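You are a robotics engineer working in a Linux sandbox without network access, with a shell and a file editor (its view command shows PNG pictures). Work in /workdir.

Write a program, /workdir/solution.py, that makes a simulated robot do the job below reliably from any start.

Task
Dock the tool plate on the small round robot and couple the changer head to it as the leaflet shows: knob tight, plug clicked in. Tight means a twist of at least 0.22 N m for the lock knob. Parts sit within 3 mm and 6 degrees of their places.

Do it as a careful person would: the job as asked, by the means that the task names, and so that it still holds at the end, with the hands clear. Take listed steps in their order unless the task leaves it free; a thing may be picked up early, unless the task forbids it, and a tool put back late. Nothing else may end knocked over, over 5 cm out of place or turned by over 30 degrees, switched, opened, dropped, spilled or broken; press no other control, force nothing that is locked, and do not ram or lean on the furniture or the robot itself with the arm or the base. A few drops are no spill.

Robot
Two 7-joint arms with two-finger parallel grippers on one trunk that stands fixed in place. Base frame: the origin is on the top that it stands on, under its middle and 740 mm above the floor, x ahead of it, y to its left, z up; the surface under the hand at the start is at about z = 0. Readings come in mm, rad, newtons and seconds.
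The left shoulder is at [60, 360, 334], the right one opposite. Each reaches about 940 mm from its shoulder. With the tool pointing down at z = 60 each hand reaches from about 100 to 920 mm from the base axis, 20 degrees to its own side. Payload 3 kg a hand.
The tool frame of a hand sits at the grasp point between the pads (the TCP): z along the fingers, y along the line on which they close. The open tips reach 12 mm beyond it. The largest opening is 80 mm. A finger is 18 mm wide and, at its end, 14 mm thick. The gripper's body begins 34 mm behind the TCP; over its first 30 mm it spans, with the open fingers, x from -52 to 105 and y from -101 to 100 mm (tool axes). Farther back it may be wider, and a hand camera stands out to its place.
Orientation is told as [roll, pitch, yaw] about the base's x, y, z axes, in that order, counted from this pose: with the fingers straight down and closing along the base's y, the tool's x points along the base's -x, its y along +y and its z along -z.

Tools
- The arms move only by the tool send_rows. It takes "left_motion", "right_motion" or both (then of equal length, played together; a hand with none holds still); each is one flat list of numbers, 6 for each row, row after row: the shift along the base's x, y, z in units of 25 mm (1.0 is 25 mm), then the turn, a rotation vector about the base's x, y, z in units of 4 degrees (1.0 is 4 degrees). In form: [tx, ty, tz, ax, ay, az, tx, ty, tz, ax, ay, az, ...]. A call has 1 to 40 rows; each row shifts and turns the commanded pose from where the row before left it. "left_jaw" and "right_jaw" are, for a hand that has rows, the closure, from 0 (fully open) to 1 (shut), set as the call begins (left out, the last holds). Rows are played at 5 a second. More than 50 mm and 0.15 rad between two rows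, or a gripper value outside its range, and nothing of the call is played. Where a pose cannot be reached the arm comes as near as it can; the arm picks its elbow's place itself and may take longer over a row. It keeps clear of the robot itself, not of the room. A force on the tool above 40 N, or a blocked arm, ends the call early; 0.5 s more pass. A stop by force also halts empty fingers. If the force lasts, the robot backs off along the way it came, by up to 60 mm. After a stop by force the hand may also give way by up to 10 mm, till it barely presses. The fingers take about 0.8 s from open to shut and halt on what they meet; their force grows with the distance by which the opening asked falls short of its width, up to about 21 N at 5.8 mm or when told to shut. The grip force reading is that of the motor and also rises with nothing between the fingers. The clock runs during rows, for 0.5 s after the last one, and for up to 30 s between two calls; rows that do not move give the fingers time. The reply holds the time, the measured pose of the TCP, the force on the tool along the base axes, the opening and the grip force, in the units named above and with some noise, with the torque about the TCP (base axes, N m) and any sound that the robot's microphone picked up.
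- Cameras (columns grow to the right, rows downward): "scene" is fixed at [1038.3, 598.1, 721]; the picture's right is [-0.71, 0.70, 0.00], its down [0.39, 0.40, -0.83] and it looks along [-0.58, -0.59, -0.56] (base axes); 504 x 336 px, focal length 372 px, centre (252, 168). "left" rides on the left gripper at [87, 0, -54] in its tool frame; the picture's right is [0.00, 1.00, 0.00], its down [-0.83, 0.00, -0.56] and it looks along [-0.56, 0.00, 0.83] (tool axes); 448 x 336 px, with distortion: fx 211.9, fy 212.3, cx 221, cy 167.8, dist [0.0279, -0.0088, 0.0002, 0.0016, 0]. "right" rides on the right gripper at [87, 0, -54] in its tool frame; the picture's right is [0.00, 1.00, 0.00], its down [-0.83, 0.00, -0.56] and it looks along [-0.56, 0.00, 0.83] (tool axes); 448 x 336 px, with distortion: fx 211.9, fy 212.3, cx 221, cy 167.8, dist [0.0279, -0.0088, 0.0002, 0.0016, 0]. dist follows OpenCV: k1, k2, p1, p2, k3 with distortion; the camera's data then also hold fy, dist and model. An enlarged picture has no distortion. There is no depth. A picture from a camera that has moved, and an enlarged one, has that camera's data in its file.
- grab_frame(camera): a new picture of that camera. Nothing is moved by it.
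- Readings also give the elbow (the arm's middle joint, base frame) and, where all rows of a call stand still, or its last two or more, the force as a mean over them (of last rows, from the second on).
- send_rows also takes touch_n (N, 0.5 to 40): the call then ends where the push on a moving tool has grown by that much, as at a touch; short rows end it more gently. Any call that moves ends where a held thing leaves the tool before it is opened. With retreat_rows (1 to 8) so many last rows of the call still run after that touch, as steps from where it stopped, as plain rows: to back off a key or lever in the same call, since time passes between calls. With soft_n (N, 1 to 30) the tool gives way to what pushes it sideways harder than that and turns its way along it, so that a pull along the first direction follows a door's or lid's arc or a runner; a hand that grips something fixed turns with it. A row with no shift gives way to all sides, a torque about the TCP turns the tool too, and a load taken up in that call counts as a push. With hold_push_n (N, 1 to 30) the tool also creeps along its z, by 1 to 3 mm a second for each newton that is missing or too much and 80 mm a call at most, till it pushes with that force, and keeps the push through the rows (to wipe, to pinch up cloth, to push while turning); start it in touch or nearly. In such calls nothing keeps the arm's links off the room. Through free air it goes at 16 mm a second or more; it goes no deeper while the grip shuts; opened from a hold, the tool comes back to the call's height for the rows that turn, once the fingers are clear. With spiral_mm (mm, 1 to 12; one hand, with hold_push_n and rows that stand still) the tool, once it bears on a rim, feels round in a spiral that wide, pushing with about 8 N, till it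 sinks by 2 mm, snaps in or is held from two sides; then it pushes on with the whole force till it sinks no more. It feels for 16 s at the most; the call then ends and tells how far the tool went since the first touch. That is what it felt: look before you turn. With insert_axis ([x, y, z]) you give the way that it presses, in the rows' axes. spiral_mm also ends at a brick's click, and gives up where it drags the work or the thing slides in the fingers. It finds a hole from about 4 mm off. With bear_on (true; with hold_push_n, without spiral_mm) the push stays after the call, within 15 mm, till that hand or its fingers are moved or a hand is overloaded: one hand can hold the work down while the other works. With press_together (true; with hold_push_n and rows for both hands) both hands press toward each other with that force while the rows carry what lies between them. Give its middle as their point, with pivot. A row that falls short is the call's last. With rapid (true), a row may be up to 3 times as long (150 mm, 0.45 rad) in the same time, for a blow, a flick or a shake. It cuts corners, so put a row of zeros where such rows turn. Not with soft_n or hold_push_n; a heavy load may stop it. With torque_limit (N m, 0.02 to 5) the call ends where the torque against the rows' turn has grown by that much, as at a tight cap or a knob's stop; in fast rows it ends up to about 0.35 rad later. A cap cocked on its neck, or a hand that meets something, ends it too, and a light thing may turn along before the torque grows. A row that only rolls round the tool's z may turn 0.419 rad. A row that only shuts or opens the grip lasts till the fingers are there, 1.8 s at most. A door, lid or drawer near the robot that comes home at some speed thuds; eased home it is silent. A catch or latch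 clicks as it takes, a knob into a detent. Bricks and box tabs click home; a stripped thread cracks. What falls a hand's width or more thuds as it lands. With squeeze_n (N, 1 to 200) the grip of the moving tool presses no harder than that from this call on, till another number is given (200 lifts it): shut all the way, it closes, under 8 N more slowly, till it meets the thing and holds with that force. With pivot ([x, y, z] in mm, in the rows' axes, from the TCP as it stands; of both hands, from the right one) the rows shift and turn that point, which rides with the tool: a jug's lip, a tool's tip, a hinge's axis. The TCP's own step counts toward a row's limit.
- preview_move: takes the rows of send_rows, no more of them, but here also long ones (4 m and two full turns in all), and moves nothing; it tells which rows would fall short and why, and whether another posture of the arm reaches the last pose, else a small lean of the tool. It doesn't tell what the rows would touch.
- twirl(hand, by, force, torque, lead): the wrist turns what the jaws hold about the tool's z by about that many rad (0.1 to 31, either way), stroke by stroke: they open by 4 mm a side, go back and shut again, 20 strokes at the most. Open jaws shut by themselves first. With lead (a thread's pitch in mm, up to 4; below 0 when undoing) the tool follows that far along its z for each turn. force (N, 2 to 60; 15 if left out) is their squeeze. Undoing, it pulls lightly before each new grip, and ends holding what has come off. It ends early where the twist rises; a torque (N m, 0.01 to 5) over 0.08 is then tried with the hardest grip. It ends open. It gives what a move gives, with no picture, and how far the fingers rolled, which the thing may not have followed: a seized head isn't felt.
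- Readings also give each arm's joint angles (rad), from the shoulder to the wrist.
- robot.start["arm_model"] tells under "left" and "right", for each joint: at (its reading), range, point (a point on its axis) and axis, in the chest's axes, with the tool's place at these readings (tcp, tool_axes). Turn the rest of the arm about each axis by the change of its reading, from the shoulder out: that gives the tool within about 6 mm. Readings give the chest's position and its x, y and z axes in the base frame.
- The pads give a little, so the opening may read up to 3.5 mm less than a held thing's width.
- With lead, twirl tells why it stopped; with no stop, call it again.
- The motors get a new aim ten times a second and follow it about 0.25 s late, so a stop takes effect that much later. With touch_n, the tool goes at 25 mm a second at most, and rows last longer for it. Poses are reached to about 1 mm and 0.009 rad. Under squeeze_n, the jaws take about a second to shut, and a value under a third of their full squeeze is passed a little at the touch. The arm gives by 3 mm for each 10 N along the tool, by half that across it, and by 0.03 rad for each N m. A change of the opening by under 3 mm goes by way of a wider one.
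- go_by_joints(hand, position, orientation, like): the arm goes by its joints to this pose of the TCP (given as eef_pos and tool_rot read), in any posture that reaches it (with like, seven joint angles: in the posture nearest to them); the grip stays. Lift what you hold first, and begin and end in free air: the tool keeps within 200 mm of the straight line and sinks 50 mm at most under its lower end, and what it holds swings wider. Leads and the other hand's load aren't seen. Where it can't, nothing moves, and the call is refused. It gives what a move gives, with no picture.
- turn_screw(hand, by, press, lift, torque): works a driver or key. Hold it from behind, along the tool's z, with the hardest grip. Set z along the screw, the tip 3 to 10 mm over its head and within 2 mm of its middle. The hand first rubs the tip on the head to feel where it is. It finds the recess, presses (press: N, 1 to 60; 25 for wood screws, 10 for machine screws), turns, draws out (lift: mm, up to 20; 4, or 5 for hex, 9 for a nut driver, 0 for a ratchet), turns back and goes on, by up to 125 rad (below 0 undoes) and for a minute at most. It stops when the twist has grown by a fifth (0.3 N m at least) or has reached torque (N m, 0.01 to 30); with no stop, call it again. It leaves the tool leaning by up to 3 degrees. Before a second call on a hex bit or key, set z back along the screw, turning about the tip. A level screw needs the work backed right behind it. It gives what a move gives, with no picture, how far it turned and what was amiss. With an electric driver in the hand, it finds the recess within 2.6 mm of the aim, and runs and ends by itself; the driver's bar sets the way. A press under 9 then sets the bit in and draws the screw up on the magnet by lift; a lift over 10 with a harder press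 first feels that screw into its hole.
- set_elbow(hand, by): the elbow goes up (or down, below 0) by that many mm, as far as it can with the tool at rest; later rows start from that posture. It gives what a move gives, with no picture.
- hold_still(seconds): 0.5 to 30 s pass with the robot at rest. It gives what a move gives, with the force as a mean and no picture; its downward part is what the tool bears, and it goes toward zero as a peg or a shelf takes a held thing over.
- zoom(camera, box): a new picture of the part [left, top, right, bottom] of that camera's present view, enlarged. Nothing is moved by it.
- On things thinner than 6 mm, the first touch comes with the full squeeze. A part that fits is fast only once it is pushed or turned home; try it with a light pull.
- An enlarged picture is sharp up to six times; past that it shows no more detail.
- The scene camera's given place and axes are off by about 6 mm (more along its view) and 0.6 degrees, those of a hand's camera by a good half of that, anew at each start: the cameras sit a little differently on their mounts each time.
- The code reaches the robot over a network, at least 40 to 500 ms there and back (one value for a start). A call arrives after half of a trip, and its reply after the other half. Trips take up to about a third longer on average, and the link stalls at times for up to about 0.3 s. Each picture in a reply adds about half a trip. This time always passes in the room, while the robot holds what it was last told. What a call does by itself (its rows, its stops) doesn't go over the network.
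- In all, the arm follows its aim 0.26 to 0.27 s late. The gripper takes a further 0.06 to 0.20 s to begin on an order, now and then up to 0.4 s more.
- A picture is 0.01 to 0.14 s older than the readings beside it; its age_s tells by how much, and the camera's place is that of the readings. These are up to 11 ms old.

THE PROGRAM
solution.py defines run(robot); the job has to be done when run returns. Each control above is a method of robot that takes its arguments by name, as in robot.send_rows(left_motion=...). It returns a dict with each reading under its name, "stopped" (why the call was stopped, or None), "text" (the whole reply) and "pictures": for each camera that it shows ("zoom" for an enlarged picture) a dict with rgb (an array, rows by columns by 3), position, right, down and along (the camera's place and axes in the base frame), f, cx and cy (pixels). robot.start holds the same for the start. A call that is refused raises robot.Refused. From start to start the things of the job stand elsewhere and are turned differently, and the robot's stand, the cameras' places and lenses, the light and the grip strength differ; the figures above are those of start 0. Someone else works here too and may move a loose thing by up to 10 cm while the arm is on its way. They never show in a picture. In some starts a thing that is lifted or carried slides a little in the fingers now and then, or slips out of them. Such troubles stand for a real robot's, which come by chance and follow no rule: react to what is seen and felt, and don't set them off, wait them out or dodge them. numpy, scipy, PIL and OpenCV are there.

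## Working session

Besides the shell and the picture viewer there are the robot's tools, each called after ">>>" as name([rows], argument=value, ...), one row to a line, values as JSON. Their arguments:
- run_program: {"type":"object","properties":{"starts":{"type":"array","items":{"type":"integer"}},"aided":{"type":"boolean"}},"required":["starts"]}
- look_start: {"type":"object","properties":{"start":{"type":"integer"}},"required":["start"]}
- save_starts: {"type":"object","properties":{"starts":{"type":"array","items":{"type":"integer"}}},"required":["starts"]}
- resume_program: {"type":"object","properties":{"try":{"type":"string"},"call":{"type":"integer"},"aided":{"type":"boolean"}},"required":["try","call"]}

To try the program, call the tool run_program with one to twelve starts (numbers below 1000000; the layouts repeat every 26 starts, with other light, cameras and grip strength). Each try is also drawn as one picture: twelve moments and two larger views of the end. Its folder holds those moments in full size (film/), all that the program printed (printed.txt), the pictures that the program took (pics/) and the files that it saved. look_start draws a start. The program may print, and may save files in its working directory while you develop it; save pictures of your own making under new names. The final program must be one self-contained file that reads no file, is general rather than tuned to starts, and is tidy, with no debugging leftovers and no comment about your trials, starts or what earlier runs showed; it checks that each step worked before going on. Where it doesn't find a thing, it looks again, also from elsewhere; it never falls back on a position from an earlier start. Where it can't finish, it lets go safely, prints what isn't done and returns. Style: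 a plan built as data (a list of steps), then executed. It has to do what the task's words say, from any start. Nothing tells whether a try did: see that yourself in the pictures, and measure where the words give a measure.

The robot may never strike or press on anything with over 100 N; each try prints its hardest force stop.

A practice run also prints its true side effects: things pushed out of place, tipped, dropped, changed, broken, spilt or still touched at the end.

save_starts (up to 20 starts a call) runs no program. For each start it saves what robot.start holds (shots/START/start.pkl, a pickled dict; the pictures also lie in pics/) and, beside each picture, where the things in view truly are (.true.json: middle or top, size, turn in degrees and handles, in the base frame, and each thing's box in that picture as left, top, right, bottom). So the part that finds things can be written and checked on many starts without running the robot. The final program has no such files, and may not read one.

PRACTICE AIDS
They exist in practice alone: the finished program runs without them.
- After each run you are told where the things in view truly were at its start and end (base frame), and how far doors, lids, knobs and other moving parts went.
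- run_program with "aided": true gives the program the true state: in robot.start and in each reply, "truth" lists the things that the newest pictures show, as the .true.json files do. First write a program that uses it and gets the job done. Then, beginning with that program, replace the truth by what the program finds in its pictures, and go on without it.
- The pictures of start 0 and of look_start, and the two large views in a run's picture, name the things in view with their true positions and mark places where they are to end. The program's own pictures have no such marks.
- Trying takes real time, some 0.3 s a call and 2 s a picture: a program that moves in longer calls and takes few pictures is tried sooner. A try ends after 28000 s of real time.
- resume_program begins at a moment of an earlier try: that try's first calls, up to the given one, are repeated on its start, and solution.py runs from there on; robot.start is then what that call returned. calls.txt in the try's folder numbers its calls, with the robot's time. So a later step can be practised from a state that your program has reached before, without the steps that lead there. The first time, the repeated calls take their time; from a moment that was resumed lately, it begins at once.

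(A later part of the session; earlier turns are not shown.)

```bash
cd /workdir && cat src/3_vision.py
```

```text
# -------------------------------------------------------------------------------------- vision

MOUNT_SLACK = np.array([3, 3, 3, 0.4, 0.4, 0.4])
NEUTRAL = np.array([0.2, -0.16])
HUES = {"blue": (134, 0.4), "green": (-150, 0.2), "gold": (-82, 0.22), "orange": (-49, 0.25), "red": (-5, 0.25),
        "blue ink": (124, 0.12), "orange ink": (-28, 0.14)}


def ramp(values, low, high):
    return np.clip((values - low) / (high - low), 0, 1).astype(np.float32)


def blurred(image, sigma):
    return cv2.GaussianBlur(image, (0, 0), sigma)


class Camera:
    """A camera, with what has been learnt of it: its mount's error, and the table's tint in its pictures."""

    def __init__(self, robot, name):
        picture = robot.start["pictures"][name]
        self.robot, self.name = robot, name
        self.size = np.array(picture["rgb"].shape[1::-1])
        self.focal, self.centre = picture["f"], np.array([picture["cx"], picture["cy"]])
        self.mount, self.bias, self.tint = np.zeros(6), np.zeros(3), np.zeros(2)
        self.learn_tint(View(picture, self))

    def learn_tint(self, view):
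        """The table is the commonest bluish thing in a wide picture."""
        chroma = view.chroma.reshape(-1, 2) + self.tint
        bluish = chroma[chroma[:, 1] - chroma[:, 0] > 0.2]
        if len(bluish) > 0.04 * len(chroma):
            self.tint = np.median(bluish, axis=0)
            for _ in range(4):
                self.tint = np.median(chroma[length(chroma - self.tint) < 0.08], axis=0)

    def take(self, middle=None, zoom=1.0, hand=None):
        """An enlarged picture, which is free of distortion."""
        half = self.size / 2 / np.clip(zoom, 1.02, 5)
        middle = np.clip(self.size / 2 if middle is None else middle, half, self.size - half)
        frame = [int(round(value)) for value in (*(middle - half), *(middle + half))]
        return View(ask(self.robot, "zoom", camera=self.name, box=frame)["pictures"]["zoom"], self, hand)


class View:
    """A picture, its camera, and the hand that the camera rides on."""

    def __init__(self, picture, camera, hand=None):
        self.rgb = np.asarray(picture["rgb"], np.float32)
        self.size = np.array(self.rgb.shape[1::-1])
        self.camera, self.hand, self.maps = camera, hand, {}
        self.given = np.eye(4)
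        axes = np.array([picture["right"], picture["down"], picture["along"]], float).T
        self.given[:3, :3] = Rotation.from_matrix(axes).as_matrix()
        self.given[:3, 3] = picture["position"] + camera.bias
        self.focal = np.array([picture["f"], picture.get("fy", picture["f"])], float)
        self.centre = np.array([picture["cx"], picture["cy"]], float) - 0.5

    def halved(self):
        if "halved" not in self.maps:
            half = self.maps["halved"] = copy.copy(self)
            half.rgb, half.maps = cv2.pyrDown(self.rgb), {}
            half.size, half.focal, half.centre = np.array(half.rgb.shape[1::-1]), self.focal / 2, self.centre / 2
        return self.maps["halved"]

    @property
    def chroma(self):
        """Log ratios of red and blue to green, less the table's."""
        logs = np.log(blurred(self.rgb, 0.7) + 4)
        return logs[..., [0, 2]] - logs[..., [1]] - self.camera.tint

    def colour(self, name):
        """For each pixel, from 0 to 1, how well it fits a colour."""
        if name not in self.maps:
            chroma = self.chroma
            tinge = chroma - NEUTRAL
            if name in HUES:
                hue, least = HUES[name]
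                fit = ramp(length(tinge), least - 0.07, least + 0.05) * ramp(np.abs(wrapped(heading(tinge) - hue)), 26, 14)
            elif name == "not gold":
                fit = 1 - self.colour("gold")
            elif name == "table":
                fit = ramp(length(chroma), 0.12, 0.06)
            elif name == "print":
                fit = ramp(blurred(self.edge_maps().max(0) * self.colour("white"), 5), 0.2, 0.55)
            elif name in ("steel", "black"):
                fit = ramp(length(chroma - NEUTRAL / 2), 0.32, 0.2)
            else:
                fit = ramp(length(tinge), 0.19, 0.11)
            self.maps[name] = fit
        return self.maps[name]

    def oddness(self, span):
        """How far each pixel stands out, in light or colour, from what lies within some pixels of it."""
        logs = np.log(blurred(self.rgb, 0.8) + 8)
        excess = logs - cv2.medianBlur((logs * 44 + 0.5).astype(np.uint8), 2 * int(span) + 1) / 44
        return np.maximum(ramp(np.abs(excess.mean(2)), 0.05, 0.25), ramp(np.abs(excess[..., 0] - excess[..., 2]), 0.08, 0.17))

    def edge_maps(self):
        """For eight directions, how clearly an edge crosses each pixel or its neighbours."""
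        if "edges" not in self.maps:
            smooth = blurred(self.rgb, 0.7)
            dx, dy = (cv2.Sobel(smooth, cv2.CV_32F, *order) / 8 for order in ((1, 0), (0, 1)))
            xx, yy, xy = (dx * dx).sum(2), (dy * dy).sum(2), (dx * dy).sum(2)
            strength = ramp(np.sqrt(xx + yy) / (smooth.mean(2) + 25), 0.012, 0.05)
            angle = np.arctan2(2 * xy, xx - yy) / 2
            maps = [strength * ramp(np.abs(np.cos(angle - k * np.pi / 8)), 0.75, 0.96) for k in range(8)]
            self.maps["edges"] = np.array([(cv2.dilate(each, None) + blurred(each, 1)) / 2 for each in maps])
        return self.maps["edges"]

    @property
    def pose(self):
        return self.given @ nudge(self.camera.mount)

    @property
    def eye(self):
        return self.pose[:3, 3]

    def project(self, points, camera=None):
        camera = self.pose if camera is None else camera
        local = (points - camera[:3, 3]) @ camera[:3, :3]
        return self.centre + self.focal * local[..., :2] / np.maximum(local[..., 2:], 1e-3)

    def at_height(self, pixels, z):
        """Where the rays through these pixels meet a level."""
        flat = (np.asarray(pixels, float) - self.centre) / self.focal
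        rays = np.concatenate([flat, np.ones_like(flat[..., :1])], -1) @ self.pose[:3, :3].T
        return self.eye + rays * (z - self.eye[2]) / np.minimum(rays[..., 2:], -1e-3)

    def scale(self, point):
        """Pixels for each mm at that point."""
        return self.focal[0] / max((point - self.eye) @ self.pose[:3, 2], 1)

    def shows(self, points, others=()):
        pixels, eye = self.project(points), self.eye
        seen = ((pixels > 2) & (pixels < self.size - 3)).all(1)
        for other in [*others, *([self.hand] if self.hand else [])]:
            seen[seen] = ~other.hides(points[seen], eye)
        return seen


def outline(thing, view, others=()):
    """The edge points that a view should show: in the thing's frame, as pixels, with their normals."""
    edges = thing.shape.edges
    eye = moved(inverse(thing.pose), view.eye)
    sight = unit(eye - edges[:, :3])
    first, second = ((edges[:, i:i + 3] * sight).sum(1) for i in (6, 9))
    bend = (edges[:, 6:9] * edges[:, 9:]).sum(1)
    creased = (np.minimum(first, second) > 0) & ((bend < 0.5) | (bend > 0.99999))
    edges = edges[(first * second < 0) | creased]
    edges = edges[view.shows(moved(thing.pose, edges[:, :3]), [thing, *others])]
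    pixels = view.project(moved(thing.pose, edges[:, :3]))
    along = unit(view.project(moved(thing.pose, edges[:, :3] + 0.05 * edges[:, 3:6])) - pixels)
    return edges[:, :3], pixels, along[:, ::-1] * (1, -1)


def patches(thing, view, others=()):
    """For each of a thing's colours, pixels at which a view should show it. Sides that mirror are left out."""
    faces, colours = thing.shape.faces, thing.shape.colours
    facing = (faces[:, 3:] * unit(moved(inverse(thing.pose), view.eye) - faces[:, :3])).sum(1) > 0.35
    on_gold = any(other.name == "plate" and other.distance(thing.middle) < 10 for other in others)
    mirroring = ("grey", "black", "steel") if on_gold and upright(thing) else ("grey", "black")
    facing &= (faces[:, 5] > 0.7) | np.isin(colours, mirroring, invert=True)
    result = {}
    for colour in sorted(set(colours[facing]) - {""}):
        points = moved(thing.pose, faces[facing & (colours == colour), :3])
        points = points[::len(points) // 50 + 1]
        points = points[view.shows(points, [thing, *others])]
        if len(points) > 3:
            result[colour] = view.project(points)
    return result


def surround(thing, view, others=()):
    """Pixels just outside a thing, where the table should show if the thing stands on it."""
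    hull = cv2.convexHull(view.project(moved(thing.pose, thing.shape.corners)).astype(np.float32))[:, 0]
    hull = np.r_[hull, hull[:1]]
    run = np.r_[0, np.cumsum(length(np.diff(hull, axis=0)))]
    pixels = np.stack([np.interp(np.linspace(0, run[-1], 40, endpoint=False), run, each) for each in hull.T], 1)
    pixels += 5.5 * unit(pixels - pixels.mean(0))
    return pixels[view.shows(view.at_height(pixels, 0), others)]


def colour_score(thing, view, others=()):
    fits = [sample(view.colour(colour), pixels[None]).mean() for colour, pixels in patches(thing, view, others).items()]
    return float(np.mean(fits)) if fits else 0.0


def sample(image, pixels):
    pixels = pixels.astype(np.float32)
    return cv2.remap(image, pixels[..., 0], pixels[..., 1], cv2.INTER_LINEAR, borderMode=cv2.BORDER_REPLICATE)


def nearest_edges(view, pixels, normals, reach):
    """For each pixel: the distance along its normal to the clearest edge nearby, and how clear that is."""
    steps = np.arange(-reach - 2, reach + 2.01, 0.5)
    profile = sample(view.rgb, pixels[:, None] + steps[:, None] * normals[:, None])
    slope = length(gaussian_filter1d(profile, 1.6, axis=1, order=1))[:, 3:-3]
    steps = steps[3:-3]
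    before, here, after = slope[:, :-2], slope[:, 1:-1], slope[:, 2:]
    peaks = np.where((here >= before) & (here > after), here, 0)
    best = (np.sqrt(peaks) * np.exp(-0.7 * (steps[1:-1] / reach) ** 2)).argmax(1)
    before, peak, after = (values[np.arange(len(best)), best] for values in (before, peaks, after))
    fraction = np.clip(0.25 * (before - after) / np.minimum(before - 2 * peak + after, -1e-6), -0.25, 0.25)
    contrast = peak / (profile.mean((1, 2)) + 25)
    return steps[best + 1] + fraction, np.clip((contrast - 0.006) / 0.02, 0, 1)


def refine(thing, views, slack, others=(), axes=None, reaches=(5, 3, 2), mount_slack=np.zeros(6)):
    """Fit a thing's edges to pictures. Its score is the share of edges found where they should be.

    `slack` tells how far it may shift along and turn about `axes` (the base's if left out);
    `mount_slack` does the same for the camera's mount, which is then corrected too.
    """
    frame = np.eye(4) if axes is None else axes.copy()
    frame[:3, 3] = thing.middle
    before, after = frame, inverse(frame) @ thing.pose
    slack = np.r_[slack, mount_slack].astype(float)
    free, values, mount = slack > 0, np.zeros(12), views[0].camera.mount.copy()
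    for reach in reaches:
        current, matches = thing.at(before @ nudge(values[:6]) @ after), []
        for view in views:
            points, pixels, normals = outline(current, view, others)
            if len(points):
                shifts, weights = nearest_edges(view, pixels, normals, reach)
                matches.append((view, points, pixels + shifts[:, None] * normals, normals, weights))
        if sum(len(match[1]) for match in matches) < 12:
            return Thing(thing.name, thing.pose, thing.shape)

        def misses():
            placed, shift = before @ nudge(values[:6]) @ after, values[6:] if free[6:].any() else None
            return np.concatenate([
                ((view.project(moved(placed, points), None if shift is None else view.given @ nudge(mount + shift))
                  - found) * normals).sum(1) for view, points, found, normals, _ in matches])

        def residuals(guess):
            values[free] = guess
            miss = misses() / (reach / 4)
            return np.r_[np.sqrt(weights * np.log1p(miss ** 2)) * np.sign(miss), 2 * guess / slack[free]]

        weights = np.concatenate([match[4] for match in matches])
        values[free] = least_squares(residuals, values[free] + 1e-3, x_scale=slack[free], max_nfev=12,
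                                     diff_step=None).x
        if free[6:].any():
            views[0].camera.mount[:] = mount + values[6:]
    score = float(np.mean(weights * np.exp(-0.5 * misses() ** 2)))
    return Thing(thing.name, before @ nudge(values[:6]) @ after, thing.shape, score)


def slide(thing, view, radius, others=()):
    """Slide a thing over its level, by up to about that radius, to where its edges and colours fit best."""
    while view.scale(thing.middle) * min(thing.shape.radius, 70) > 42:
        view = view.halved()
    points, pixels, normals = outline(thing, view, others)
    colours = patches(thing, view, others)
    if len(pixels) < 12 or not colours:
        return Thing(thing.name, thing.pose, thing.shape)
    anchor = moved(thing.pose, points.mean(0))
    reach = int(np.clip(radius * view.scale(anchor), 2, 24))

    def gathered(maps, layers, at):
        padded = np.pad(maps, ((0, 0), (reach, reach), (reach, reach)))
        windows = sliding_window_view(padded, (2 * reach + 1,) * 2, axis=(1, 2))
        return windows[layers, at[:, 1].round().astype(int), at[:, 0].round().astype(int)].mean(0)

    fit = gathered(view.edge_maps(), (heading(normals) / 22.5).round().astype(int) % 8, pixels)
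    fit = fit * (0.15 + np.mean([gathered(view.colour(name)[None], 0, at) for name, at in colours.items()], axis=0))
    around = surround(thing, view) if abs(thing.skin[:, 2].min()) < 11 else []
    if len(around):
        fit *= 0.2 + 0.8 * gathered(view.colour("table")[None], 0, around)
    best = np.array(np.unravel_index(fit.argmax(), fit.shape))[::-1] - reach
    shift = view.at_height(view.project(anchor) + best, anchor[2]) - anchor
    return Thing(thing.name, pose(shift) @ thing.pose, thing.shape, float(fit.max()))


def judged(thing, view, others=(), slack=None):
    """Fit a thing that stands on a level to a picture, and score it by its edges and colours."""
    symmetric = thing.name in ROUND_PARTS and upright(thing)
    reach = max(2.5, view.scale(thing.middle) * min(thing.shape.radius, 70) / 12)
    thing = refine(thing, [view], slack or [4, 4, 0, 0, 0, 0 if symmetric else 6], others, reaches=(reach, reach / 2 + 1, 2))
    thing.score *= 0.2 + 0.8 * colour_score(thing, view, others)
    around = surround(thing, view, others) if abs(thing.skin[:, 2].min()) < 11 else []
    if len(around):
        thing.score *= ramp(sample(view.colour("table"), around[None]).mean(), -0.1, 0.7)
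    return thing


def fit_in_hand(part, view, tool):
    """Fit a held part to a picture: as it was gripped or, if that fits clearly better, slid down or swung."""
    spin, fits = 0 if part.name in ROUND_PARTS else 1.5, []
    for swing in (0, -8, 8, -16, 16, -25, 25):
        swung = tool @ pose(pitch=swing) @ inverse(tool) @ part.pose
        guesses = best_first(slide(part.at(pose(-sunk * UP) @ swung), view.halved(), 4)
                             for sunk in range(0, 17, 4 if swing else 2))
        for guess in guesses[:1] if swing else [part, *guesses[:4]]:
            slack = [1.5, 0.5, 0.4 if guess is part else 1.5, 0.4, 4 if swing else 1, spin]
            fits.append(refine(guess, [view], slack, axes=tool, reaches=(6, 4, 2)))

    def merit(fit):
        drift = moved(fit.pose @ inverse(part.pose), tool[:3, 3]) - tool[:3, 3]
        doubt = 0.06 * ramp(abs(drift[2]), 0.5, 2) + 0.05 * max(drift[2] - 1, 0)
        doubt += 0.012 * length(drift[:2]) + 0.02 * abs(drift @ tool[:3, 1])
        return fit.score - doubt - 0.005 * angle_between(fit.pose[:3, 2], part.pose[:3, 2])

    return max(fits, key=merit)


def visible_share(thing, view, others=()):
    return view.shows(thing.skin, others).mean()


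def seeds(view, solid, others):
    """Pixels at which a blob of a solid's colour and size stands out, the clearest first."""
    span, coarse = np.sort(np.ptp(solid.corners, axis=0))[1] * view.scale(view.at_height(view.size / 2, 0)), view
    while span > 20:
        span, coarse = span / 2, coarse.halved()
    plain = solid.colour == "steel"
    image = coarse.oddness(2 * span + 2) if plain else coarse.colour(solid.colour)
    blob = blurred(image, 0.3 * span + 0.3) - (1.3 if plain else 0.8) * blurred(image, 1.3 * span + 1)
    peaks = np.argwhere((blob == cv2.dilate(blob, np.ones((int(span) | 1,) * 2))) & (blob > 0.08))
    for pixel in peaks[np.argsort(-blob[tuple(peaks.T)])][:40, ::-1] * view.focal / coarse.focal:
        level = level_under(view, pixel, 6, others)
        spot = view.at_height(pixel, level + 6)
        if length(spot[:2]) < 1300 and view.shows(spot[None], others)[0]:
            yield pixel, level


def rest_poses(name, lying):
    """The ways in which a thing can rest on a level: standing, or lying after a fall."""
    if lying:
        turns = [pose(yaw=yaw, pitch=90) for yaw in range(0, 360, 12)] if name in ROUND_PARTS else []
    elif name in ROUND_PARTS:
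        turns = [pose()]
    else:
        turns = [pose(yaw=yaw) for yaw in range(0, 180 if name == "holder" else 360, 9)]
    return [pose(-moved(turn, SHAPES[name].corners)[:, 2].min() * UP) @ turn for turn in turns]


def end_for_end(thing):
    return thing.at(pose(thing.middle, 180) @ pose(-thing.middle) @ thing.pose)


def search(name, view, others=(), may_lie=False):
    """Things of this kind that a picture seems to show. Lying ones have to fit a little better."""
    shape, found = SHAPES[name], []
    solid = max(shape.solids, key=lambda each: (each.colour in HUES, bool(each.colour), each.hull.volume))
    sites = itertools.islice(seeds(view, solid, others), 3 if solid.colour in HUES else 8)
    for (pixel, level), lying in itertools.product(sites, {False, may_lie}):
        guesses = []
        for rest in rest_poses(name, lying):
            anchor = moved(rest, solid.corners.mean(0))
            guess = Thing(name, pose(view.at_height(pixel, level + anchor[2]) - anchor) @ rest)
            guesses.append(slide(guess, view, 0.3 * shape.radius + 8))
        guesses = best_first(guess for guess in guesses if guess.score > 0.15)[:2]
        for guess in guesses + [end_for_end(guess) for guess in guesses if lying]:
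            thing = judged(guess, view, others)
            thing.score -= 0.06 * lying
            clash = any(other.distance(thing.skin).min() < -6 or other.distance(thing.middle) < 3 for other in others)
            if not clash and visible_share(thing, view, others) > 0.55:
                found.append(thing)
    return found


def level_under(view, pixel, height, others):
    """The height of the surface that bears what is seen at a pixel: the table, or a flat top over it."""
    tops = [(FLAT_TOPS[other.name], other) for other in others if other.name in FLAT_TOPS]
    return max((top for top, other in tops if other.distance(view.at_height(pixel, top + height) - (height + 2) * UP) < 0),
               default=0.0)


def table_region(view):
    """The outlines, as pixels, of the large table-coloured areas."""
    mask = cv2.morphologyEx((view.colour("table") > 0.5).astype(np.uint8), cv2.MORPH_OPEN, np.ones((5, 5)))
    outlines = cv2.findContours(mask, cv2.RETR_LIST, cv2.CHAIN_APPROX_NONE)[0]
    return [each for each in outlines if cv2.contourArea(each) > 0.015 * mask.size]


def find_drums(view):
    """Where the round robot's body may stand in a wide picture, whichever way it faces."""
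    borders = table_region(view)
    if not borders:
        return []
    table = view.at_height(np.vstack(borders)[:, 0], 0)[:, :2]
    low, high = np.maximum(table.min(0), -1100), np.minimum(table.max(0), 1100)
    places = [np.array([x, y, 0]) for x in np.arange(low[0], high[0], 80) for y in np.arange(low[1], high[1], 80)]
    guesses = [Thing("drum", pose(place)) for place in places]
    guesses = best_first(slide(guess, view, 50) for guess in guesses if visible_share(guess, view) > 0.7)
    return [judged(guess, view, slack=[10, 10, 0, 0, 0, 0]) for guess in guesses[:4]]


def ring_pixels(centre, view):
    """Where a picture shows the middles of the two rings on the round robot that stands near a place."""
    steps = np.arange(-100, 100, 0.5)
    grid = centre + np.dstack([*np.meshgrid(steps, steps), np.full((len(steps),) * 2, 100)])
    radii = np.hypot(*np.mgrid[-40:41, -40:41]) / 2
    band = np.exp(-0.5 * ((radii - 13.5) / 1.5) ** 2)
    stencil = band / band.sum() - (radii < 20) / (radii < 20).sum()
    matches = [cv2.filter2D(sample(view.colour(ring.colour), view.project(grid)), -1, stencil) for ring in RINGS]
    middles = np.array([grid.reshape(-1, 3)[match.argmax()] for match in matches])
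    clear = min(match.max() for match in matches) > 0.17 and abs(length(middles[1] - middles[0]) - 76) < 15
    return view.project(middles) if clear else None


def find_rings(centre, view):
    """The round robot, if a picture shows its rings."""
    pixels = ring_pixels(centre, view)
    if pixels is None:
        return None
    blue, orange = view.at_height(pixels, 100)
    return Thing("round robot", pose((blue + orange) / 2 - 100 * UP, heading(orange - blue)))


def tune_camera(rings, views):
    """Correct a hand camera's mount until its pictures of the round robot agree. Returns the round robot."""
    sightings = [(view, ring_pixels(rings.pose[:3, 3], view)) for view in views]
    sightings = [(view, pixels) for view, pixels in sightings if pixels is not None]
    if len(sightings) < 4:
        raise Trouble("too few pictures show the rings")

    def placed(values):
        return rings.pose @ pose((values[0], values[1], 0), values[2])

    def residuals(values):
        middles = moved(placed(values), [ring.centre for ring in RINGS])
        misses = [view.project(middles, view.given @ nudge(values[3:])) - pixels for view, pixels in sightings]
        return np.r_[np.ravel(misses), 0.5 * values[3:] / MOUNT_SLACK]

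    values = least_squares(residuals, np.full(9, 1e-3), loss="soft_l1").x
    views[0].camera.mount[:] = values[3:]
    return refine(rings.at(placed(values)), views, [1, 1, 0, 0, 0, 0.5], reaches=(3, 2), mount_slack=MOUNT_SLACK / 2)


def leaflet_guesses(view):
    """Poses at which the leaflet's foot runs along a straight border of the table's colour."""
    guesses = []
    for border in table_region(view):
        corners = view.at_height(cv2.approxPolyDP(border, 2.0, True)[:, 0], 0)
        for first, second in zip(corners, np.roll(corners, 1, axis=0)):
            if 70 < length(second - first) < 470:
                for start, end in ((first, second), (second, first)):
                    turn = pose(yaw=heading(end - start))
                    guesses += [pose(start - moved(turn, (-210, -95, 0))) @ turn,
                                pose(end - moved(turn, (210, -95, 0))) @ turn]
    return [Thing("leaflet", guess) for guess in guesses if length(guess[:2, 3]) < 1300]


def leaflet_support(leaflet, view, others):
    """How much of a leaflet's outline a picture shows against the table, with print inside it."""
    board = moved(leaflet.pose, leaflet.shape.faces[::5, :3])
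    inside = view.project(board[view.shows(board, [leaflet, *others])])[None]
    _, pixels, normals = outline(leaflet, view, others) if inside.size > 8 else (None, [], None)
    if len(pixels) < 5:
        return 0.0
    outward = 4 * normals * np.sign(((pixels - view.project(board.mean(0))) * normals).sum(1))[:, None]
    table = view.colour("table")
    border = (sample(table, (pixels + outward)[None]) - 2 * sample(table, (pixels - outward)[None])).sum()
    return float(border + (sample(view.colour("print"), inside) - sample(table, inside) - 0.2).sum())


def find_leaflet(views, work, others):
    """The leaflet, which faces the work, if the pictures show it."""
    guesses = [guess for view in views for guess in leaflet_guesses(view)]
    guesses = [guess for guess in guesses if moved(inverse(guess.pose), work)[1] < 0]
    for _ in range(2):
        for guess in guesses:
            guess.score = sum(leaflet_support(guess, view, others) for view in views)
        guesses = best_first(guesses)[:4]
        best = guesses[0] if guesses and guesses[0].score > 20 else None
        guesses += [refine(guess, views, [15, 15, 0, 0, 0, 4], others, reaches=(8, 4)) for guess in guesses]
    return best
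```

```bash
cd /workdir && cat src/4_arm.py
```

```text
# ---------------------------------------------------------------------------------------- arms

UPPER_ARM, FOREARM, HAND = slice(0, 5), slice(5, 15), slice(15, 19)
LINK_RADII = [62] * 10 + [70, 80] + [55] * 3
HAND_BALLS = np.array([[0, 0, -20, 55], [0, 62, -70, 50], [0, -62, -70, 50], [90, 0, -65, 30]])
BALL_RADII = np.r_[LINK_RADII, HAND_BALLS[:, 3]]
GIVE_PER_NEWTON = 0.3


class Arm:
    """One arm with its hand and camera: what it can reach, where it is, and its motions."""

    def __init__(self, robot, side, readings):
        self.robot, self.side, self.readings = robot, side, readings
        self.camera = Camera(robot, side)
        model, chest = robot.start["arm_model"][side], np.eye(4)
        chest[:3] = np.c_[np.transpose(readings["chest axes"]), readings["chest position"]]
        self.zero, self.limits = np.array(model["at"]), np.array(model["range"])
        self.points, self.axes = moved(chest, model["point"]), unit(np.array(model["axis"]) @ chest[:3, :3].T)
        self.tool_at_zero = np.eye(4)
        self.tool_at_zero[:3] = chest[:3] @ np.r_[np.c_[np.transpose(model["tool_axes"]), model["tcp"]], [[0, 0, 0, 1]]]
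        self.twists = np.zeros((7, 4, 4))
        self.twists[:, :3, :3] = np.cross(np.eye(3), self.axes[:, None])
        self.twists[:, :3, 3] = np.cross(self.points, self.axes)
        self.shoulder = self.points[0]
        self.roll_sign = np.sign(self.chain(self.zero[None])[1][0, 6] @ -self.tool_at_zero[:3, 2])
        self.aim, self.clicked = self.tool, False

    # What the readings tell.

    @property
    def tool(self):
        roll, pitch, yaw = np.degrees(self.readings[self.side + "_tool_rot"])
        return pose(self.readings[self.side + "_eef_pos"] + self.camera.bias, yaw, pitch, roll) @ TOOL_DOWN

    @property
    def joints(self):
        return np.array(self.readings[self.side + "_joint angles"])

    @property
    def state(self):
        return self.unwound(state_of(self.tool), self.joints[6])

    @property
    def opening(self):
        return self.readings[self.side + "_gripper_width"]

    # Kinematics.

    def azimuth(self, states):
        return heading(states[..., :2] - self.shoulder[:2])

    def unwound(self, states, wrist=None):
        """The same states, with the yaw that lies nearest to the wrist's angle (or its mid range)."""
        states = np.array(states, float)
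        wrist = self.limits[6].mean() if wrist is None else wrist
        near = self.azimuth(states) + self.roll_sign * np.degrees(wrist)
        states[..., 3] = near + wrapped(states[..., 3] - near)
        return states

    def easy_yaw(self):
        """The yaw nearest to the present one that leaves the wrist room to turn either way."""
        wrist = np.clip(self.joints[6], *(self.limits[6] + (0.7, -0.7)))
        return self.state[3] + self.roll_sign * np.degrees(wrist - self.joints[6])

    def chain(self, joints):
        """For rows of joint angles: a point on each joint's axis, the axes, and the tool's pose."""
        change = (joints - self.zero)[..., None, None]
        links = np.eye(4) + np.sin(change) * self.twists + (1 - np.cos(change)) * (self.twists @ self.twists)
        for joint in range(1, 7):
            links[:, joint] = links[:, joint - 1] @ links[:, joint]
        points, axes = ((links[..., :3, :3] @ vectors[..., None])[..., 0] for vectors in (self.points, self.axes))
        return points + links[..., :3, 3], axes, links[:, 6] @ self.tool_at_zero

    def joint_step(self, joints, goals, scale, freedom, damping):
        """A least change of the joints toward some poses of the tool, and how far off those are."""
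        points, axes, tools = self.chain(joints)
        twist = Rotation.from_matrix(goals[:, :3, :3] @ tools[:, :3, :3].transpose(0, 2, 1)).as_rotvec()
        error = np.c_[(goals[:, :3, 3] - tools[:, :3, 3]) / scale, twist]
        jacobian = np.concatenate([np.cross(axes, tools[:, None, :3, 3] - points) / scale, axes], 2) * freedom[:, None]
        gain = np.linalg.solve(jacobian.transpose(0, 2, 1) @ jacobian + damping * np.eye(6), error[..., None])
        step = (jacobian @ gain)[..., 0] * freedom
        return step / np.maximum(1, 2 * np.abs(step).max(1, keepdims=True)), length(error)

    def solve(self, states):
        """Joint angles for hand states, elbow up, and whether each state is reached."""
        goals, joints = tool_poses(states), np.tile([0, 0.2, 0, 2.0, 0, 0.9, 0], (len(states), 1))
        joints[:, 0] = np.radians(self.azimuth(states)) * np.sign(self.axes[0, 2])
        joints[:, 6] = np.radians(states[:, 3] - self.azimuth(states)) * self.roll_sign
        for _ in range(24):
            joints = np.clip(joints, self.limits[:, 0], self.limits[:, 1])
            step, error = self.joint_step(joints, goals, 300, np.array([1, 1, 0.15, 1, 1, 1, 1]), 0.002)
            joints = joints + step
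        return joints, error < 0.005

    def track(self, states, start=None):
        """The joint angles that the arm will pass through: it moves its joints as little as it can."""
        joints, result = (self.joints if start is None else start)[None], []
        for goal in tool_poses(states):
            for _ in range(3):
                joints = joints + self.joint_step(joints, goal[None], 1000, np.ones(7), 1e-5)[0]
            result.append(joints[0])
        return np.array(result)

    def balls(self, joints):
        """Centres of balls (see BALL_RADII) that fill the links and the hand."""
        points, axes, tools = self.chain(np.reshape(joints, (-1, 7)))

        def housing(joint, reach):
            return [points[:, joint] + side * reach * axes[:, joint] for side in (1, -1)]

        def link(joint):
            return [points[:, joint] + (points[:, joint + 1] - points[:, joint]) * share for share in (0.25, 0.5, 0.75)]

        centres = housing(1, 68) + link(1) + housing(3, 58) + housing(5, 62) + link(3)
        in_tool = [(0, 0, -260), (0, 0, -205), (0, 0, -150), *HAND_BALLS[:, :3]]
        return np.stack(centres + [tools[:, :3, :3] @ point + tools[:, :3, 3] for point in np.array(in_tool)], 1)

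    def postures(self, states):
        return self.balls(self.solve(np.array(states, float))[0])

    @property
    def posture(self):
        return self.balls(self.joints)

    def silhouette(self, inset=0):
        """Points round the arm as it stands now."""
        balls = zip(self.posture[0], BALL_RADII)
        return np.vstack([centre + circle(radius - inset, 0, 12) for centre, radius in balls])

    # Motions.

    def call(self, control, **arguments):
        reply = ask(self.robot, control, **arguments)
        self.readings.update(reply)
        sounds = str(reply.get("heard"))
        self.clicked = (self.clicked or "snap" in sounds or "click" in sounds) and "pop" not in sounds
        return reply

    def rows(self, states):
        """The rows that take the commanded pose through these states."""
        poses = np.r_[self.aim[None], tool_poses(states)]
        twists = Rotation.from_matrix(poses[1:, :3, :3] @ poses[:-1, :3, :3].transpose(0, 2, 1)).as_rotvec()
        return np.c_[np.diff(poses[:, :3, 3], axis=0) / 25, np.degrees(twists) / 4].ravel().tolist()

    def trust_readings(self, share):
        """Bring the remembered command closer to the measured pose."""
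        gap = inverse(self.aim) @ self.tool
        twist = Rotation.from_matrix(gap[:3, :3]).as_rotvec(degrees=True)
        self.aim = self.aim @ nudge(share * np.r_[gap[:3, 3], twist])

    def play(self, states, opening=None, **options):
        """Send one row for each state. Returns the last reply."""
        if opening is not None:
            options[self.side + "_jaw"] = float(np.clip(1 - opening / 80, 0, 1))
        for first in range(0, len(states), 40):
            part = states[first:first + 40]
            reply = self.call("send_rows", **{self.side + "_motion": self.rows(part)}, **options)
            self.aim = tool_poses(part[-1])[0]
            astray = length(self.aim[:3, 3] - self.tool[:3, 3]) > 8
            self.trust_readings(1.0 if reply["stopped"] or astray or "hold_push_n" in options else 0.3)
            if reply["stopped"] or astray:
                break
        return reply

    @property
    def commanded(self):
        return self.unwound(state_of(self.aim), self.joints[6])

    def glide(self, goal, step=30.0, **options):
        """Go straight to a state nearby."""
        start, goal = self.commanded, np.array(goal, float)
        goal[3] = start[3] + wrapped(goal[3] - start[3])
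        return self.play(spaced([start, goal], step)[1:], **options)

    def shift(self, offset, step=30.0, **options):
        return self.glide(self.commanded + np.r_[offset, 0, 0], step, **options)

    def settle(self, goal, tolerance=0.5):
        """Go to a state nearby and work off the error that remains across the table."""
        for _ in range(5):
            self.glide(goal, 12)
            if length(self.state[:2] - goal[:2]) < tolerance:
                break
            self.trust_readings(0.7)

    def ease_off(self):
        """Rise by as much as the arm has given, till the hand no longer presses down."""
        for _ in range(4):
            push = self.readings[self.side + "_force"][2]
            if push < 3:
                break
            self.shift(GIVE_PER_NEWTON * push * UP, 3)
        self.trust_readings(1.0)

    def set_opening(self, opening):
        return self.play([self.commanded] * 3, opening)

    def square_up(self):
        """Swing the elbow, in steps so small that the hand stays put, to the posture that planning counts on."""
        state, place = self.commanded[None], pose(-self.camera.bias) @ self.aim @ TOOL_DOWN
        orientation = Rotation.from_matrix(place[:3, :3]).as_euler("xyz").tolist()
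        (planned,), (reached,) = self.solve(state)
        steps = int(np.abs(planned - self.joints).max() / 0.4 + 0.95) if reached else 0
        with suppress(Trouble):
            for guess in np.linspace(self.joints, planned, steps + 1)[1:]:
                like = self.track(state, guess)[0]
                if length(self.balls((self.joints + like) / 2) - self.posture)[0, HAND].max() > 8:
                    break
                self.call("go_by_joints", hand=self.side, position=place[:3, 3].tolist(), orientation=orientation,
                          like=like.tolist())

    def can_play(self, states):
        """Whether the robot itself expects to reach all of these states."""
        states = states[np.unique(np.linspace(0, len(states) - 1, 38).astype(int))]
        return "fall short" not in ask(self.robot, "preview_move", **{self.side + "_motion": self.rows(states)})["text"]

    def set_bias(self, bias):
        """Shift what this arm reads, so that both arms agree on where things are."""
        self.camera.bias = self.camera.bias + bias
        self.aim = pose(bias) @ self.aim

    # Pictures.

    def look_at_pixel(self, pixel, zoom):
        return self.camera.take(pixel, zoom, Thing("hand", self.tool, hand_shape(round(self.opening), False)))

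    def look(self, point=None, radius=None):
        """The camera's whole picture, or one enlarged to show that radius round a point."""
        if point is None:
            return self.look_at_pixel(None, 1)
        local = moved(inverse(self.tool @ CAMERA_IN_TOOL), point)
        pixel = self.camera.centre + self.camera.focal * local[:2] / local[2]
        return self.look_at_pixel(pixel, self.camera.size[1] / 2 / (self.camera.focal * radius / local[2]))


def spaced(states, step):
    """States along straight lines through the given ones, at most `step` mm and a like angle apart."""
    result = [np.array(states[0], float)]
    for start, end in zip(states, states[1:]):
        change = np.subtract(end, start)
        count = int(np.ceil(max(length(change[:3]) / step, length(change[3:]) / min(7.5, step / 2), 1e-6)))
        result += [start + change * (i + 1) / count for i in range(count)]
    return np.array(result)
```

```bash
cd /workdir && cat src/5_plan.py
```

```text
# ------------------------------------------------------------------------------------ planning

@dataclass(frozen=True)
class Grip:
    """A way to hold a part: its width there, and how far above its foot the fingertips end.

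    A rough grip closes on a lying part at some skew. It serves only to move the part to where there is more room.
    """
    width: float
    tips: float
    any_yaw: bool = True
    cost: float = 0
    rough: bool = False
    skew: float = 0

    @property
    def opening(self):
        return self.width + 20


GRIPS = {
    "blue post": [Grip(20, 16), Grip(10, 38.5, cost=25)],
    "orange post": [Grip(20, 16), Grip(7, 38.5, cost=25)],
    "plate": [Grip(8, 24), Grip(54, 9.5, any_yaw=False, cost=15)],
    "pin": [Grip(12, 15.5)],
    "head": [Grip(54, 4, any_yaw=False)],
    "knob": [Grip(35, 3)],
    "plug": [Grip(18, 15)],
}
YAWS = np.arange(0, 360, 15)
PITCH_TIERS = ((0,), (15, -15, 25, -25), (5, -5, 10, -10, 30, -30, 36, -36, 43, 50))
FINGER_TIP = np.array([9, 0, 12])
HOVER = 55
DETOUR = 90
OVERHANG = 15
LINK_GAP = 20
ARM_GAP = 35


@dataclass(order=True)
class Choice:
    """A hand state for an arm, with what goes with it."""
    cost: float
    arm: Arm = field(compare=False)
    state: np.ndarray = field(compare=False)
    grip: Grip = field(default=None, compare=False)
    direct: bool = field(default=True, compare=False)
    shift: np.ndarray = field(default=None, compare=False)
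    slack: np.ndarray = field(default=None, compare=False)


def ranked(costs, arm, states, **details):
    return sorted(Choice(cost, arm, state, **details) for cost, state in zip(costs, states) if np.isfinite(cost))


def raised(states, height):
    return np.asarray(states, float) + [0, 0, height, 0, 0]


def in_hand(part, tool):
    """The part as it lies in the tool's frame. A round part is spun about its axis to face the fingers."""
    held = inverse(tool) @ part.pose
    if part.name in ROUND_PARTS:
        across = unit(np.cross((0, 1, 0) if abs(held[1, 2]) < 0.98 else UP, held[:3, 2]))
        held[:3, :2] = np.c_[across, np.cross(held[:3, 2], across)]
    return part.at(held)


def lean(held):
    """The angle between a held part's axis and the hand's."""
    return angle_between(held.pose[:3, 2], -UP)


def grips_on(part):
    if upright(part):
        return GRIPS[part.name]
    rough = [Grip(np.ptp(part.shape.corners @ pose(roll=skew)[:3, 1]), part.shape.middle[2], rough=True, skew=skew,
                  cost=DETOUR + 20) for skew in range(-75, 91, 15)]
    return GRIPS[part.name][:1] + rough


def grasp_states(part, grip, pitches):
    """Hand states from which the fingers close on a part, and nothing else of the hand touches it."""
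    axis = part.pose[:3, 2]
    if grip.any_yaw and upright(part):
        yaws = YAWS
    else:
        yaws = heading(axis if grip.any_yaw else part.pose[:3, 0]) + grip.skew + np.array([0, 180])
    states = np.array([[0, 0, 0, yaw, pitch] for yaw in yaws for pitch in pitches], float)
    turns = tool_poses(states)[:, :3, :3]
    along, down = (np.abs(vector @ turns) @ FINGER_TIP for vector in (axis, UP))
    states[:, :3] = part.middle if grip.rough else moved(part.pose, (grip.tips + along)[:, None] * UP)
    states[:, 2] = np.maximum(states[:, 2], part.skin[:, 2].min() + down + 2)
    gaps = hand_shape(round(grip.opening)).distance((part.skin - states[:, None, :3]) @ turns).min(1)
    if not grip.rough:
        return states[(gaps > 2) & (-turns[:, :, 2] @ axis > -0.02)]
    aside = direction(yaws[0]) * min(np.ptp(part.skin @ direction(yaws[0])) / 2 - 4, 11)
    return np.vstack([states[gaps > 2] + np.r_[side * aside, 0, 0] for side in (0, 1, -1)])


class World:
    """What stands where, and which hand states and paths keep clear of it."""

    def __init__(self, arms):
        self.arms, self.things, self.failures = arms, {}, []
        self.fixtures = [Thing("mast", pose())] + [Thing("arm base", pose(arm.shoulder * (1, 1, 0))) for arm in arms]
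        self.table = self.known_free = np.zeros((0, 2))
        self.note_free(np.vstack([arm.silhouette() for arm in arms] + [thing.skin for thing in self.fixtures]))

    def others(self, *skip):
        return [thing for key, thing in self.things.items() if key not in skip] + self.fixtures

    def skins(self, *skip):
        return np.vstack([thing.skin for thing in self.others(*skip)])

    def note_free(self, points):
        """No wall stands between points that lie inside the room."""
        self.known_free = hull_of(self.known_free, points[:, :2])

    def beyond(self, points, *areas):
        """How far points lie outside the outline of some areas."""
        sides = ConvexHull(np.vstack(areas)).equations
        return (points[..., :2] @ sides[:, :2].T + sides[:, 2]).max(-1)

    def overhang(self, balls):
        """How far postures reach past the table's edge, where a wall may stand."""
        return np.maximum((self.beyond(balls, self.table, self.known_free) + BALL_RADII).max(1), 0)

    @staticmethod
    def link_gaps(arm, balls, points):
        """For each posture, how far the forearm stays from points other than those of its own base."""
        foreign = KDTree(points[length(points[:, :2] - arm.shoulder[:2]) > 190], balanced_tree=False)
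        return (foreign.query(balls[:, FOREARM], distance_upper_bound=130)[0] - BALL_RADII[FOREARM]).min(1)

    def rate(self, arm, states, opening, skip=(), held=None, margin=2.5, most_overhang=np.inf):
        """A cost for each hand state: infinite if out of reach or closer to something than the margin."""
        joints, reached = arm.solve(states)
        slack = np.minimum(joints - arm.limits[:, 0], arm.limits[:, 1] - joints) - [0, 0, 0, 0.04, 0, 0, 0.06]
        slack = np.c_[slack, joints[:, 3] - 0.5]
        balls, tools, hand = arm.balls(joints), tool_poses(states), hand_shape(round(opening))
        overhang = self.overhang(balls)
        other_shoulder = (length(balls - arm.shoulder * (1, -1, 1)) - BALL_RADII).min(1)
        cost = 30 * np.maximum(0.35 - slack, 0).sum(1) + 0.4 * overhang + 0.004 * np.maximum(190 - other_shoulder, 0) ** 2
        cost[~reached | (slack.min(1) < 0.03) | (overhang > most_overhang)] = np.inf
        points = self.skins(*skip)
        link_gaps, margins = self.link_gaps(arm, balls, points), np.broadcast_to(margin, len(states))
        for i in np.flatnonzero(np.isfinite(cost)):
            back, tool = inverse(tools[i]), tools[i]
            near = moved(back, points[length(points - moved(tool, (0, 0, -60))) < 175])
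            gap = min(hand.distance(near).min(initial=50), link_gaps[i],
                      (hand.distance(moved(back, balls[i, UPPER_ARM])) - BALL_RADII[UPPER_ARM]).min())
            if held is not None:
                gap = min(gap, held.distance(near).min(initial=50), moved(tool, held.skin)[:, 2].min())
            floor = moved(tool, hand.corners)[:, 2].min()
            cost[i] += np.inf if gap < margins[i] or floor < 1.2 else 0.03 * max(25 - gap, 0) ** 2
        return cost

    def rate_descent(self, arm, states, opening, skip=(), margin=2.5):
        """As rate, for states that are entered from straight above. Those like one that failed cost more."""
        cost = self.rate(arm, states, opening, skip, margin=margin)
        usable = np.isfinite(cost)
        if usable.any():
            cost[usable] += 0.5 * self.rate(arm, raised(states[usable], HOVER), opening, skip)
        for failure in self.failures:
            alike = (np.abs(states - failure.state) < (20, 20, 20, 35, 8)).all(1)
            cost += 50 * alike * (failure.arm is arm)
        return cost

    def effort(self, arm, states, active):
        """A small cost for the way to these states, for waking the other arm, and for crowding it."""
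        change, crossing = states - arm.state, np.maximum(-np.sign(arm.shoulder[1]) * states[:, 1], 0)
        return 0.004 * length(change[:, :3]) + 0.012 * np.abs(change[:, 3]) + 8 * (arm is not active) + 0.07 * crossing

    def hidden_share(self, points, state, skip=()):
        """The share of some points that other things hide from the camera."""
        eye = (tool_poses(state)[0] @ CAMERA_IN_TOOL)[:3, 3]
        return np.any([thing.hides(points, eye) for thing in self.others(*skip)], axis=0).mean()

    def placings(self, arm, key, held, grip, seat, margin=2.5):
        """Ways to put a held part at a pose, the cheapest first."""
        tools = [seat @ pose(yaw=yaw) @ inverse(held.pose) for yaw in (YAWS if held.name in ROUND_PARTS else [0])]
        states = [state_of(tool) for tool in tools if abs(tool[2, 1]) < 0.15 and tool[2, 2] < -0.3]
        if not states:
            return []
        states = arm.unwound(states)
        off_centre = np.abs(states[:, 3] - arm.azimuth(states) - arm.roll_sign * np.degrees(arm.limits[6].mean()))
        return ranked(self.rate_descent(arm, states, grip.width + 12, [key], margin) + 0.015 * off_centre, arm, states)

    def grasps(self, key, seat, active, most_lean=90):
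        """Ways to grip a part, counting what it then costs to seat it or to set it down in between."""
        part, choices, endings = self.things[key], [], {}
        spots = part.skin[::len(part.skin) // 20 + 1]
        for pitches in PITCH_TIERS:
            for grip, arm in itertools.product(grips_on(part), self.arms):
                states = arm.unwound(grasp_states(part, grip, pitches))
                if not len(states) or (choices and min(choices).cost < grip.cost + 15):
                    continue
                cost = self.rate_descent(arm, states, grip.opening, [key]) + grip.cost
                cost += self.effort(arm, states, active) + 0.45 * np.abs(states[:, 4]) * upright(part)
                if grip.rough:
                    cost += 0.5 * length(states[:, :2] - part.middle[:2])
                    choices += ranked(cost, arm, states, grip=grip, direct=False)[:3]
                    continue
                for choice in ranked(cost, arm, states, grip=grip)[:12]:
                    held = in_hand(part, tool_poses(choice.state)[0])
                    kind = (arm.side, grip, *(held.pose[:3, :3].round(1).ravel() + 0.0))
                    if kind not in endings:
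                        placings = self.placings(arm, key, held, grip, seat) if lean(held) < most_lean else []
                        endings[kind] = placings[0].cost if placings else np.inf
                    choice.direct = endings[kind] < DETOUR
                    choice.cost += 0.1 * lean(held) + min(endings[kind], DETOUR)
                    choice.cost += sum(20 * self.hidden_share(spots, raised(choice.state, z), [key]) for z in (0, HOVER))
                    choices.append(choice)
            if choices and min(choices).cost < 30:
                break
        return sorted(choices)

    def free_places(self, key):
        """Poses on the open table at which a part could be set down: standing before lying, the roomiest first."""
        part, centre = self.things[key], self.things["round robot"].pose[:3, 3]
        places = np.array([centre * (1, 1, 0) + radius * direction(yaw) for radius in (230, 290, 350) for yaw in YAWS])
        room = np.minimum(KDTree(self.skins(key)[:, :2]).query(places[:, :2])[0], -self.beyond(places, self.table))
        awkward = np.min([np.abs(length(places - arm.shoulder * (1, 1, 0)) - 520) for arm in self.arms], axis=0)
        order = np.argsort(0.05 * length(places - part.pose[:3, 3]) + 0.1 * awkward - np.minimum(room, 130))
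        places = [places[i] for i in order if room[i] > part.shape.radius + 25][:8]
        rests = [rest_poses(part.name, False)[::10], [] if upright(part) else rest_poses(part.name, True)[::5]]
        return [pose(place) @ rest for group in rests for place in places for rest in group]

    def with_thing(self, key, thing):
        """A copy of the world in which one thing stands elsewhere."""
        world = copy.copy(self)
        world.things = {**self.things, key: thing}
        return world

    def pushes(self, key, seat, active):
        """Ways to slide a flat part, with shut fingers, to where it can be gripped."""
        part, points, choices = self.things[key], self.skins(key), []
        for forward in np.array([(0, 1, 0), (0, -1, 0), (-1, 0, 0)]) @ part.pose[:3, :3].T:
            ends = []
            for distance in (35, 55, 80, 110, 140):
                there = part.at(pose(distance * forward) @ part.pose)
                if there.distance(points).min() < min(12, part.distance(points).min() - 2) or not self.bears(there):
                    break
                grasps = self.with_thing(key, there).grasps(key, seat, active)
                ends += [(grasp.cost + 0.1 * distance, distance) for grasp in grasps[:1]]
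            behind = part.middle + ((part.skin - part.middle) @ forward).min() * forward
            for arm, gap in itertools.product(self.arms if ends else (), (17, 23, 30)):
                states = arm.unwound([[*(behind - gap * forward), heading(forward) + yaw, pitch]
                                      for yaw in (0, 90, 180, 270) for pitch in range(-28, 50, 7)])
                states[:, 2] = part.skin[:, 2].min() + np.abs(tool_poses(states)[:, 2, :3]) @ FINGER_TIP + 3
                cost = self.rate_descent(arm, states, 0) + self.effort(arm, states, active) + 0.2 * np.abs(states[:, 4])
                states, cost = states[np.isfinite(cost)], cost[np.isfinite(cost)]
                for end_cost, distance in sorted(ends)[:3] if len(states) else ():
                    shift = (distance + gap - 14) * forward
                    way_cost = np.max([self.rate_descent(arm, states + np.r_[share * shift, 0, 0], 0, [key])
                                       for share in (0.33, 0.67, 1)], axis=0)
                    choices += ranked(cost + way_cost + end_cost, arm, states, shift=shift, slack=(gap - 12) * forward)
        return sorted(choices)

    def bears(self, thing):
        """Whether a thing is well inside the edge of the table, or of the round robot if it is up there."""
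        if thing.skin[:, 2].min() > 50:
            return length((thing.skin - self.things["round robot"].middle)[:, :2]).max() < 105
        return self.beyond(thing.skin, self.table).max() < -30

    def viewpoints(self, arms, active, target, distance, skip=(), yaws=YAWS[::2], pitches=(0, -15, 20)):
        """Hand states from which the camera sees a point unhindered, above and beside the fingers."""
        choices, spots = [], target + circle(25, 8, 6)
        for arm in arms:
            states = np.array([[0, 0, 0, yaw, pitch] for yaw in yaws for pitch in pitches], float)
            cameras = tool_poses(states) @ CAMERA_IN_TOOL
            states[:, :3] = target - distance * cameras[:, :3, :3] @ unit(np.array([0, -0.25, 1])) - cameras[:, :3, 3]
            states = arm.unwound(states)
            cost = self.rate(arm, states, 80, margin=20, most_overhang=OVERHANG)
            for choice in ranked(cost + self.effort(arm, states, active) + 0.15 * np.abs(states[:, 4]), arm, states):
                choice.cost += 60 * self.hidden_share(spots, choice.state, skip)
                choices.append(choice)
        return sorted(choices)

    def routes(self, arm, goal, opening, skip=(), held=None):
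        """Clear paths to a state, one state for each row. Tight or winding ones only if there are no others."""
        start, goal, found = arm.commanded, np.array(goal, float), []
        most_overhang = self.overhang(arm.postures([start, goal])).max() + OVERHANG

        def costs(states, margin=9):
            from_ends = np.minimum(length(states[:, :2] - start[:2]), length(states[:, :2] - goal[:2]))
            return self.rate(arm, states, opening, skip, held, np.minimum(1 + from_ends / 3, margin), most_overhang)

        for paths, margin in ((self.plain_paths(arm, start, goal), 22), (self.plain_paths(arm, start, goal), 9),
                              (self.winding_paths(start, goal, costs), 9)):
            for path in paths:
                states = spaced(path, 35 if held or margin < 22 else 45)[1:]
                cost = costs(states, margin)
                if np.isfinite(cost).all():
                    found.append((cost.max() + 0.3 * len(states), states))
                    if cost.max() < max(cost[0], cost[-1]) + 4 or len(found) > 5:
                        break
            if found:
                break
        return [states for _, states in sorted(found, key=lambda pair: pair[0])]

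    def plain_paths(self, arm, start, goal):
        """Straight there, or up, across and down."""
        yield [start, goal]
        for height, eased in itertools.product((max(start[2], goal[2]), 170, 240, 320, 410), (False, True)):
            if height >= max(start[2], goal[2]) - (60 if height > 400 else 0):
                ends = [self.eased(arm, state) if eased else state.copy() for state in (start, goal)]
                ends[0][2] = ends[1][2] = height
                yield [start, *ends, goal]
                yield [start, *self.arc(arm, *ends), goal]

    @staticmethod
    def winding_paths(start, goal, costs):
        """The shortest clear path through a web of states picked at random, if there is one."""
        chance = np.random.default_rng(0)
        scatter = chance.normal(size=(900, 5)) * chance.uniform(0.2, 1.5, (900, 1)) * (90, 90, 130, 40, 15)
        scatter[:, 2] = np.abs(scatter[:, 2])
        nodes = np.vstack([start, goal, start + chance.uniform(-0.4, 1.4, (900, 1)).clip(0, 1) * (goal - start) + scatter])
        cost = np.r_[0, 0, costs(nodes[2:])]
        nodes, cost = nodes[np.isfinite(cost)], cost[np.isfinite(cost)]
        links = length((nodes[:, None] - nodes) / (35, 35, 35, 12, 7)) ** 1.3 * (20 + cost[:, None] + cost)
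        for _ in range(40):
            before, chain = dijkstra(links, indices=1, return_predecessors=True)[1], [0]
            while before[chain[-1]] >= 0:
                chain.append(before[chain[-1]])
            if chain[-1] != 1:
                return
            legs = [spaced(nodes[[a, b]], 35)[1:] for a, b in zip(chain, chain[1:])]
            blocked = np.repeat(np.arange(len(legs)), [len(leg) for leg in legs])[np.isinf(costs(np.vstack(legs)))]
            if not len(blocked):
                yield nodes[chain]
                return
            for leg in blocked:
                links[chain[leg], chain[leg + 1]] = links[chain[leg + 1], chain[leg]] = 0

    def other(self, arm):
        return self.arms[arm is self.arms[0]]

    def rows_on_course(self, arm, states):
        """How many rows of a path the arm can play before its elbow strays far, or toward something."""
        planned, actual, points = arm.solve(states)[0], arm.track(states), self.skins()

        def clearances(joints):
            balls = arm.balls(joints)
            return np.c_[self.link_gaps(arm, balls, points), self.gap_between(balls, self.other(arm).posture),
                         OVERHANG + LINK_GAP - self.overhang(balls)]

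        astray = (clearances(actual) < np.minimum(clearances(planned) - 3, LINK_GAP)).any(1)
        return np.r_[astray | (np.abs(actual - planned)[:, 2] > 0.6), True].argmax()

    @staticmethod
    def eased(arm, state):
        """A state in the same direction from the shoulder, at a comfortable reach."""
        reach = np.clip(length(state[:2] - arm.shoulder[:2]), 390, 660)
        return np.r_[(arm.shoulder + reach * direction(arm.azimuth(state)))[:2], state[2:4], 0]

    @staticmethod
    def arc(arm, start, end):
        """States from one to another, swinging round the shoulder."""
        polar = [np.r_[length(state[:2] - arm.shoulder[:2]), arm.azimuth(state), state[2:]] for state in (start, end)]
        return [np.r_[(arm.shoulder + each[0] * direction(each[1]))[:2], each[2:]] for each in np.linspace(*polar, 5)]

    @staticmethod
    def gap_between(first_balls, second_balls):
        """For each posture of the first arm, its least distance from any posture of the second."""
        others, radii = second_balls.reshape(-1, 3), np.tile(BALL_RADII, len(second_balls))
        return np.array([((cdist(balls, others) - radii).min(1) - BALL_RADII).min() for balls in first_balls])

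    def parkings(self, arm, needed, wanted, least_gap):
        """States in which an idle arm leaves room for postures that the other one needs, and may want later."""
        states = np.array([[*(arm.shoulder + reach * direction(azimuth))[:2], z, azimuth + twist, 0]
                           for reach in (290, 380, 480, 580) for azimuth in range(-90, 91, 10) for z in (330, 470)
                           for twist in (0, 90, -90)])
        balls = arm.postures(states)
        gap = self.gap_between(balls, needed)
        states, balls, gap = (values[gap > least_gap] for values in (states, balls, gap))
        if not len(states):
            return []
        cost = self.rate(arm, states, arm.opening, margin=25, most_overhang=OVERHANG) + self.effort(arm, states, arm)
        cost += 0.15 * np.maximum(130 - gap, 0) + 0.5 * np.maximum(40 - gap, 0)
        cost += 0.15 * np.maximum(130 - self.gap_between(balls, wanted), 0)
        return ranked(cost, arm, states)
```

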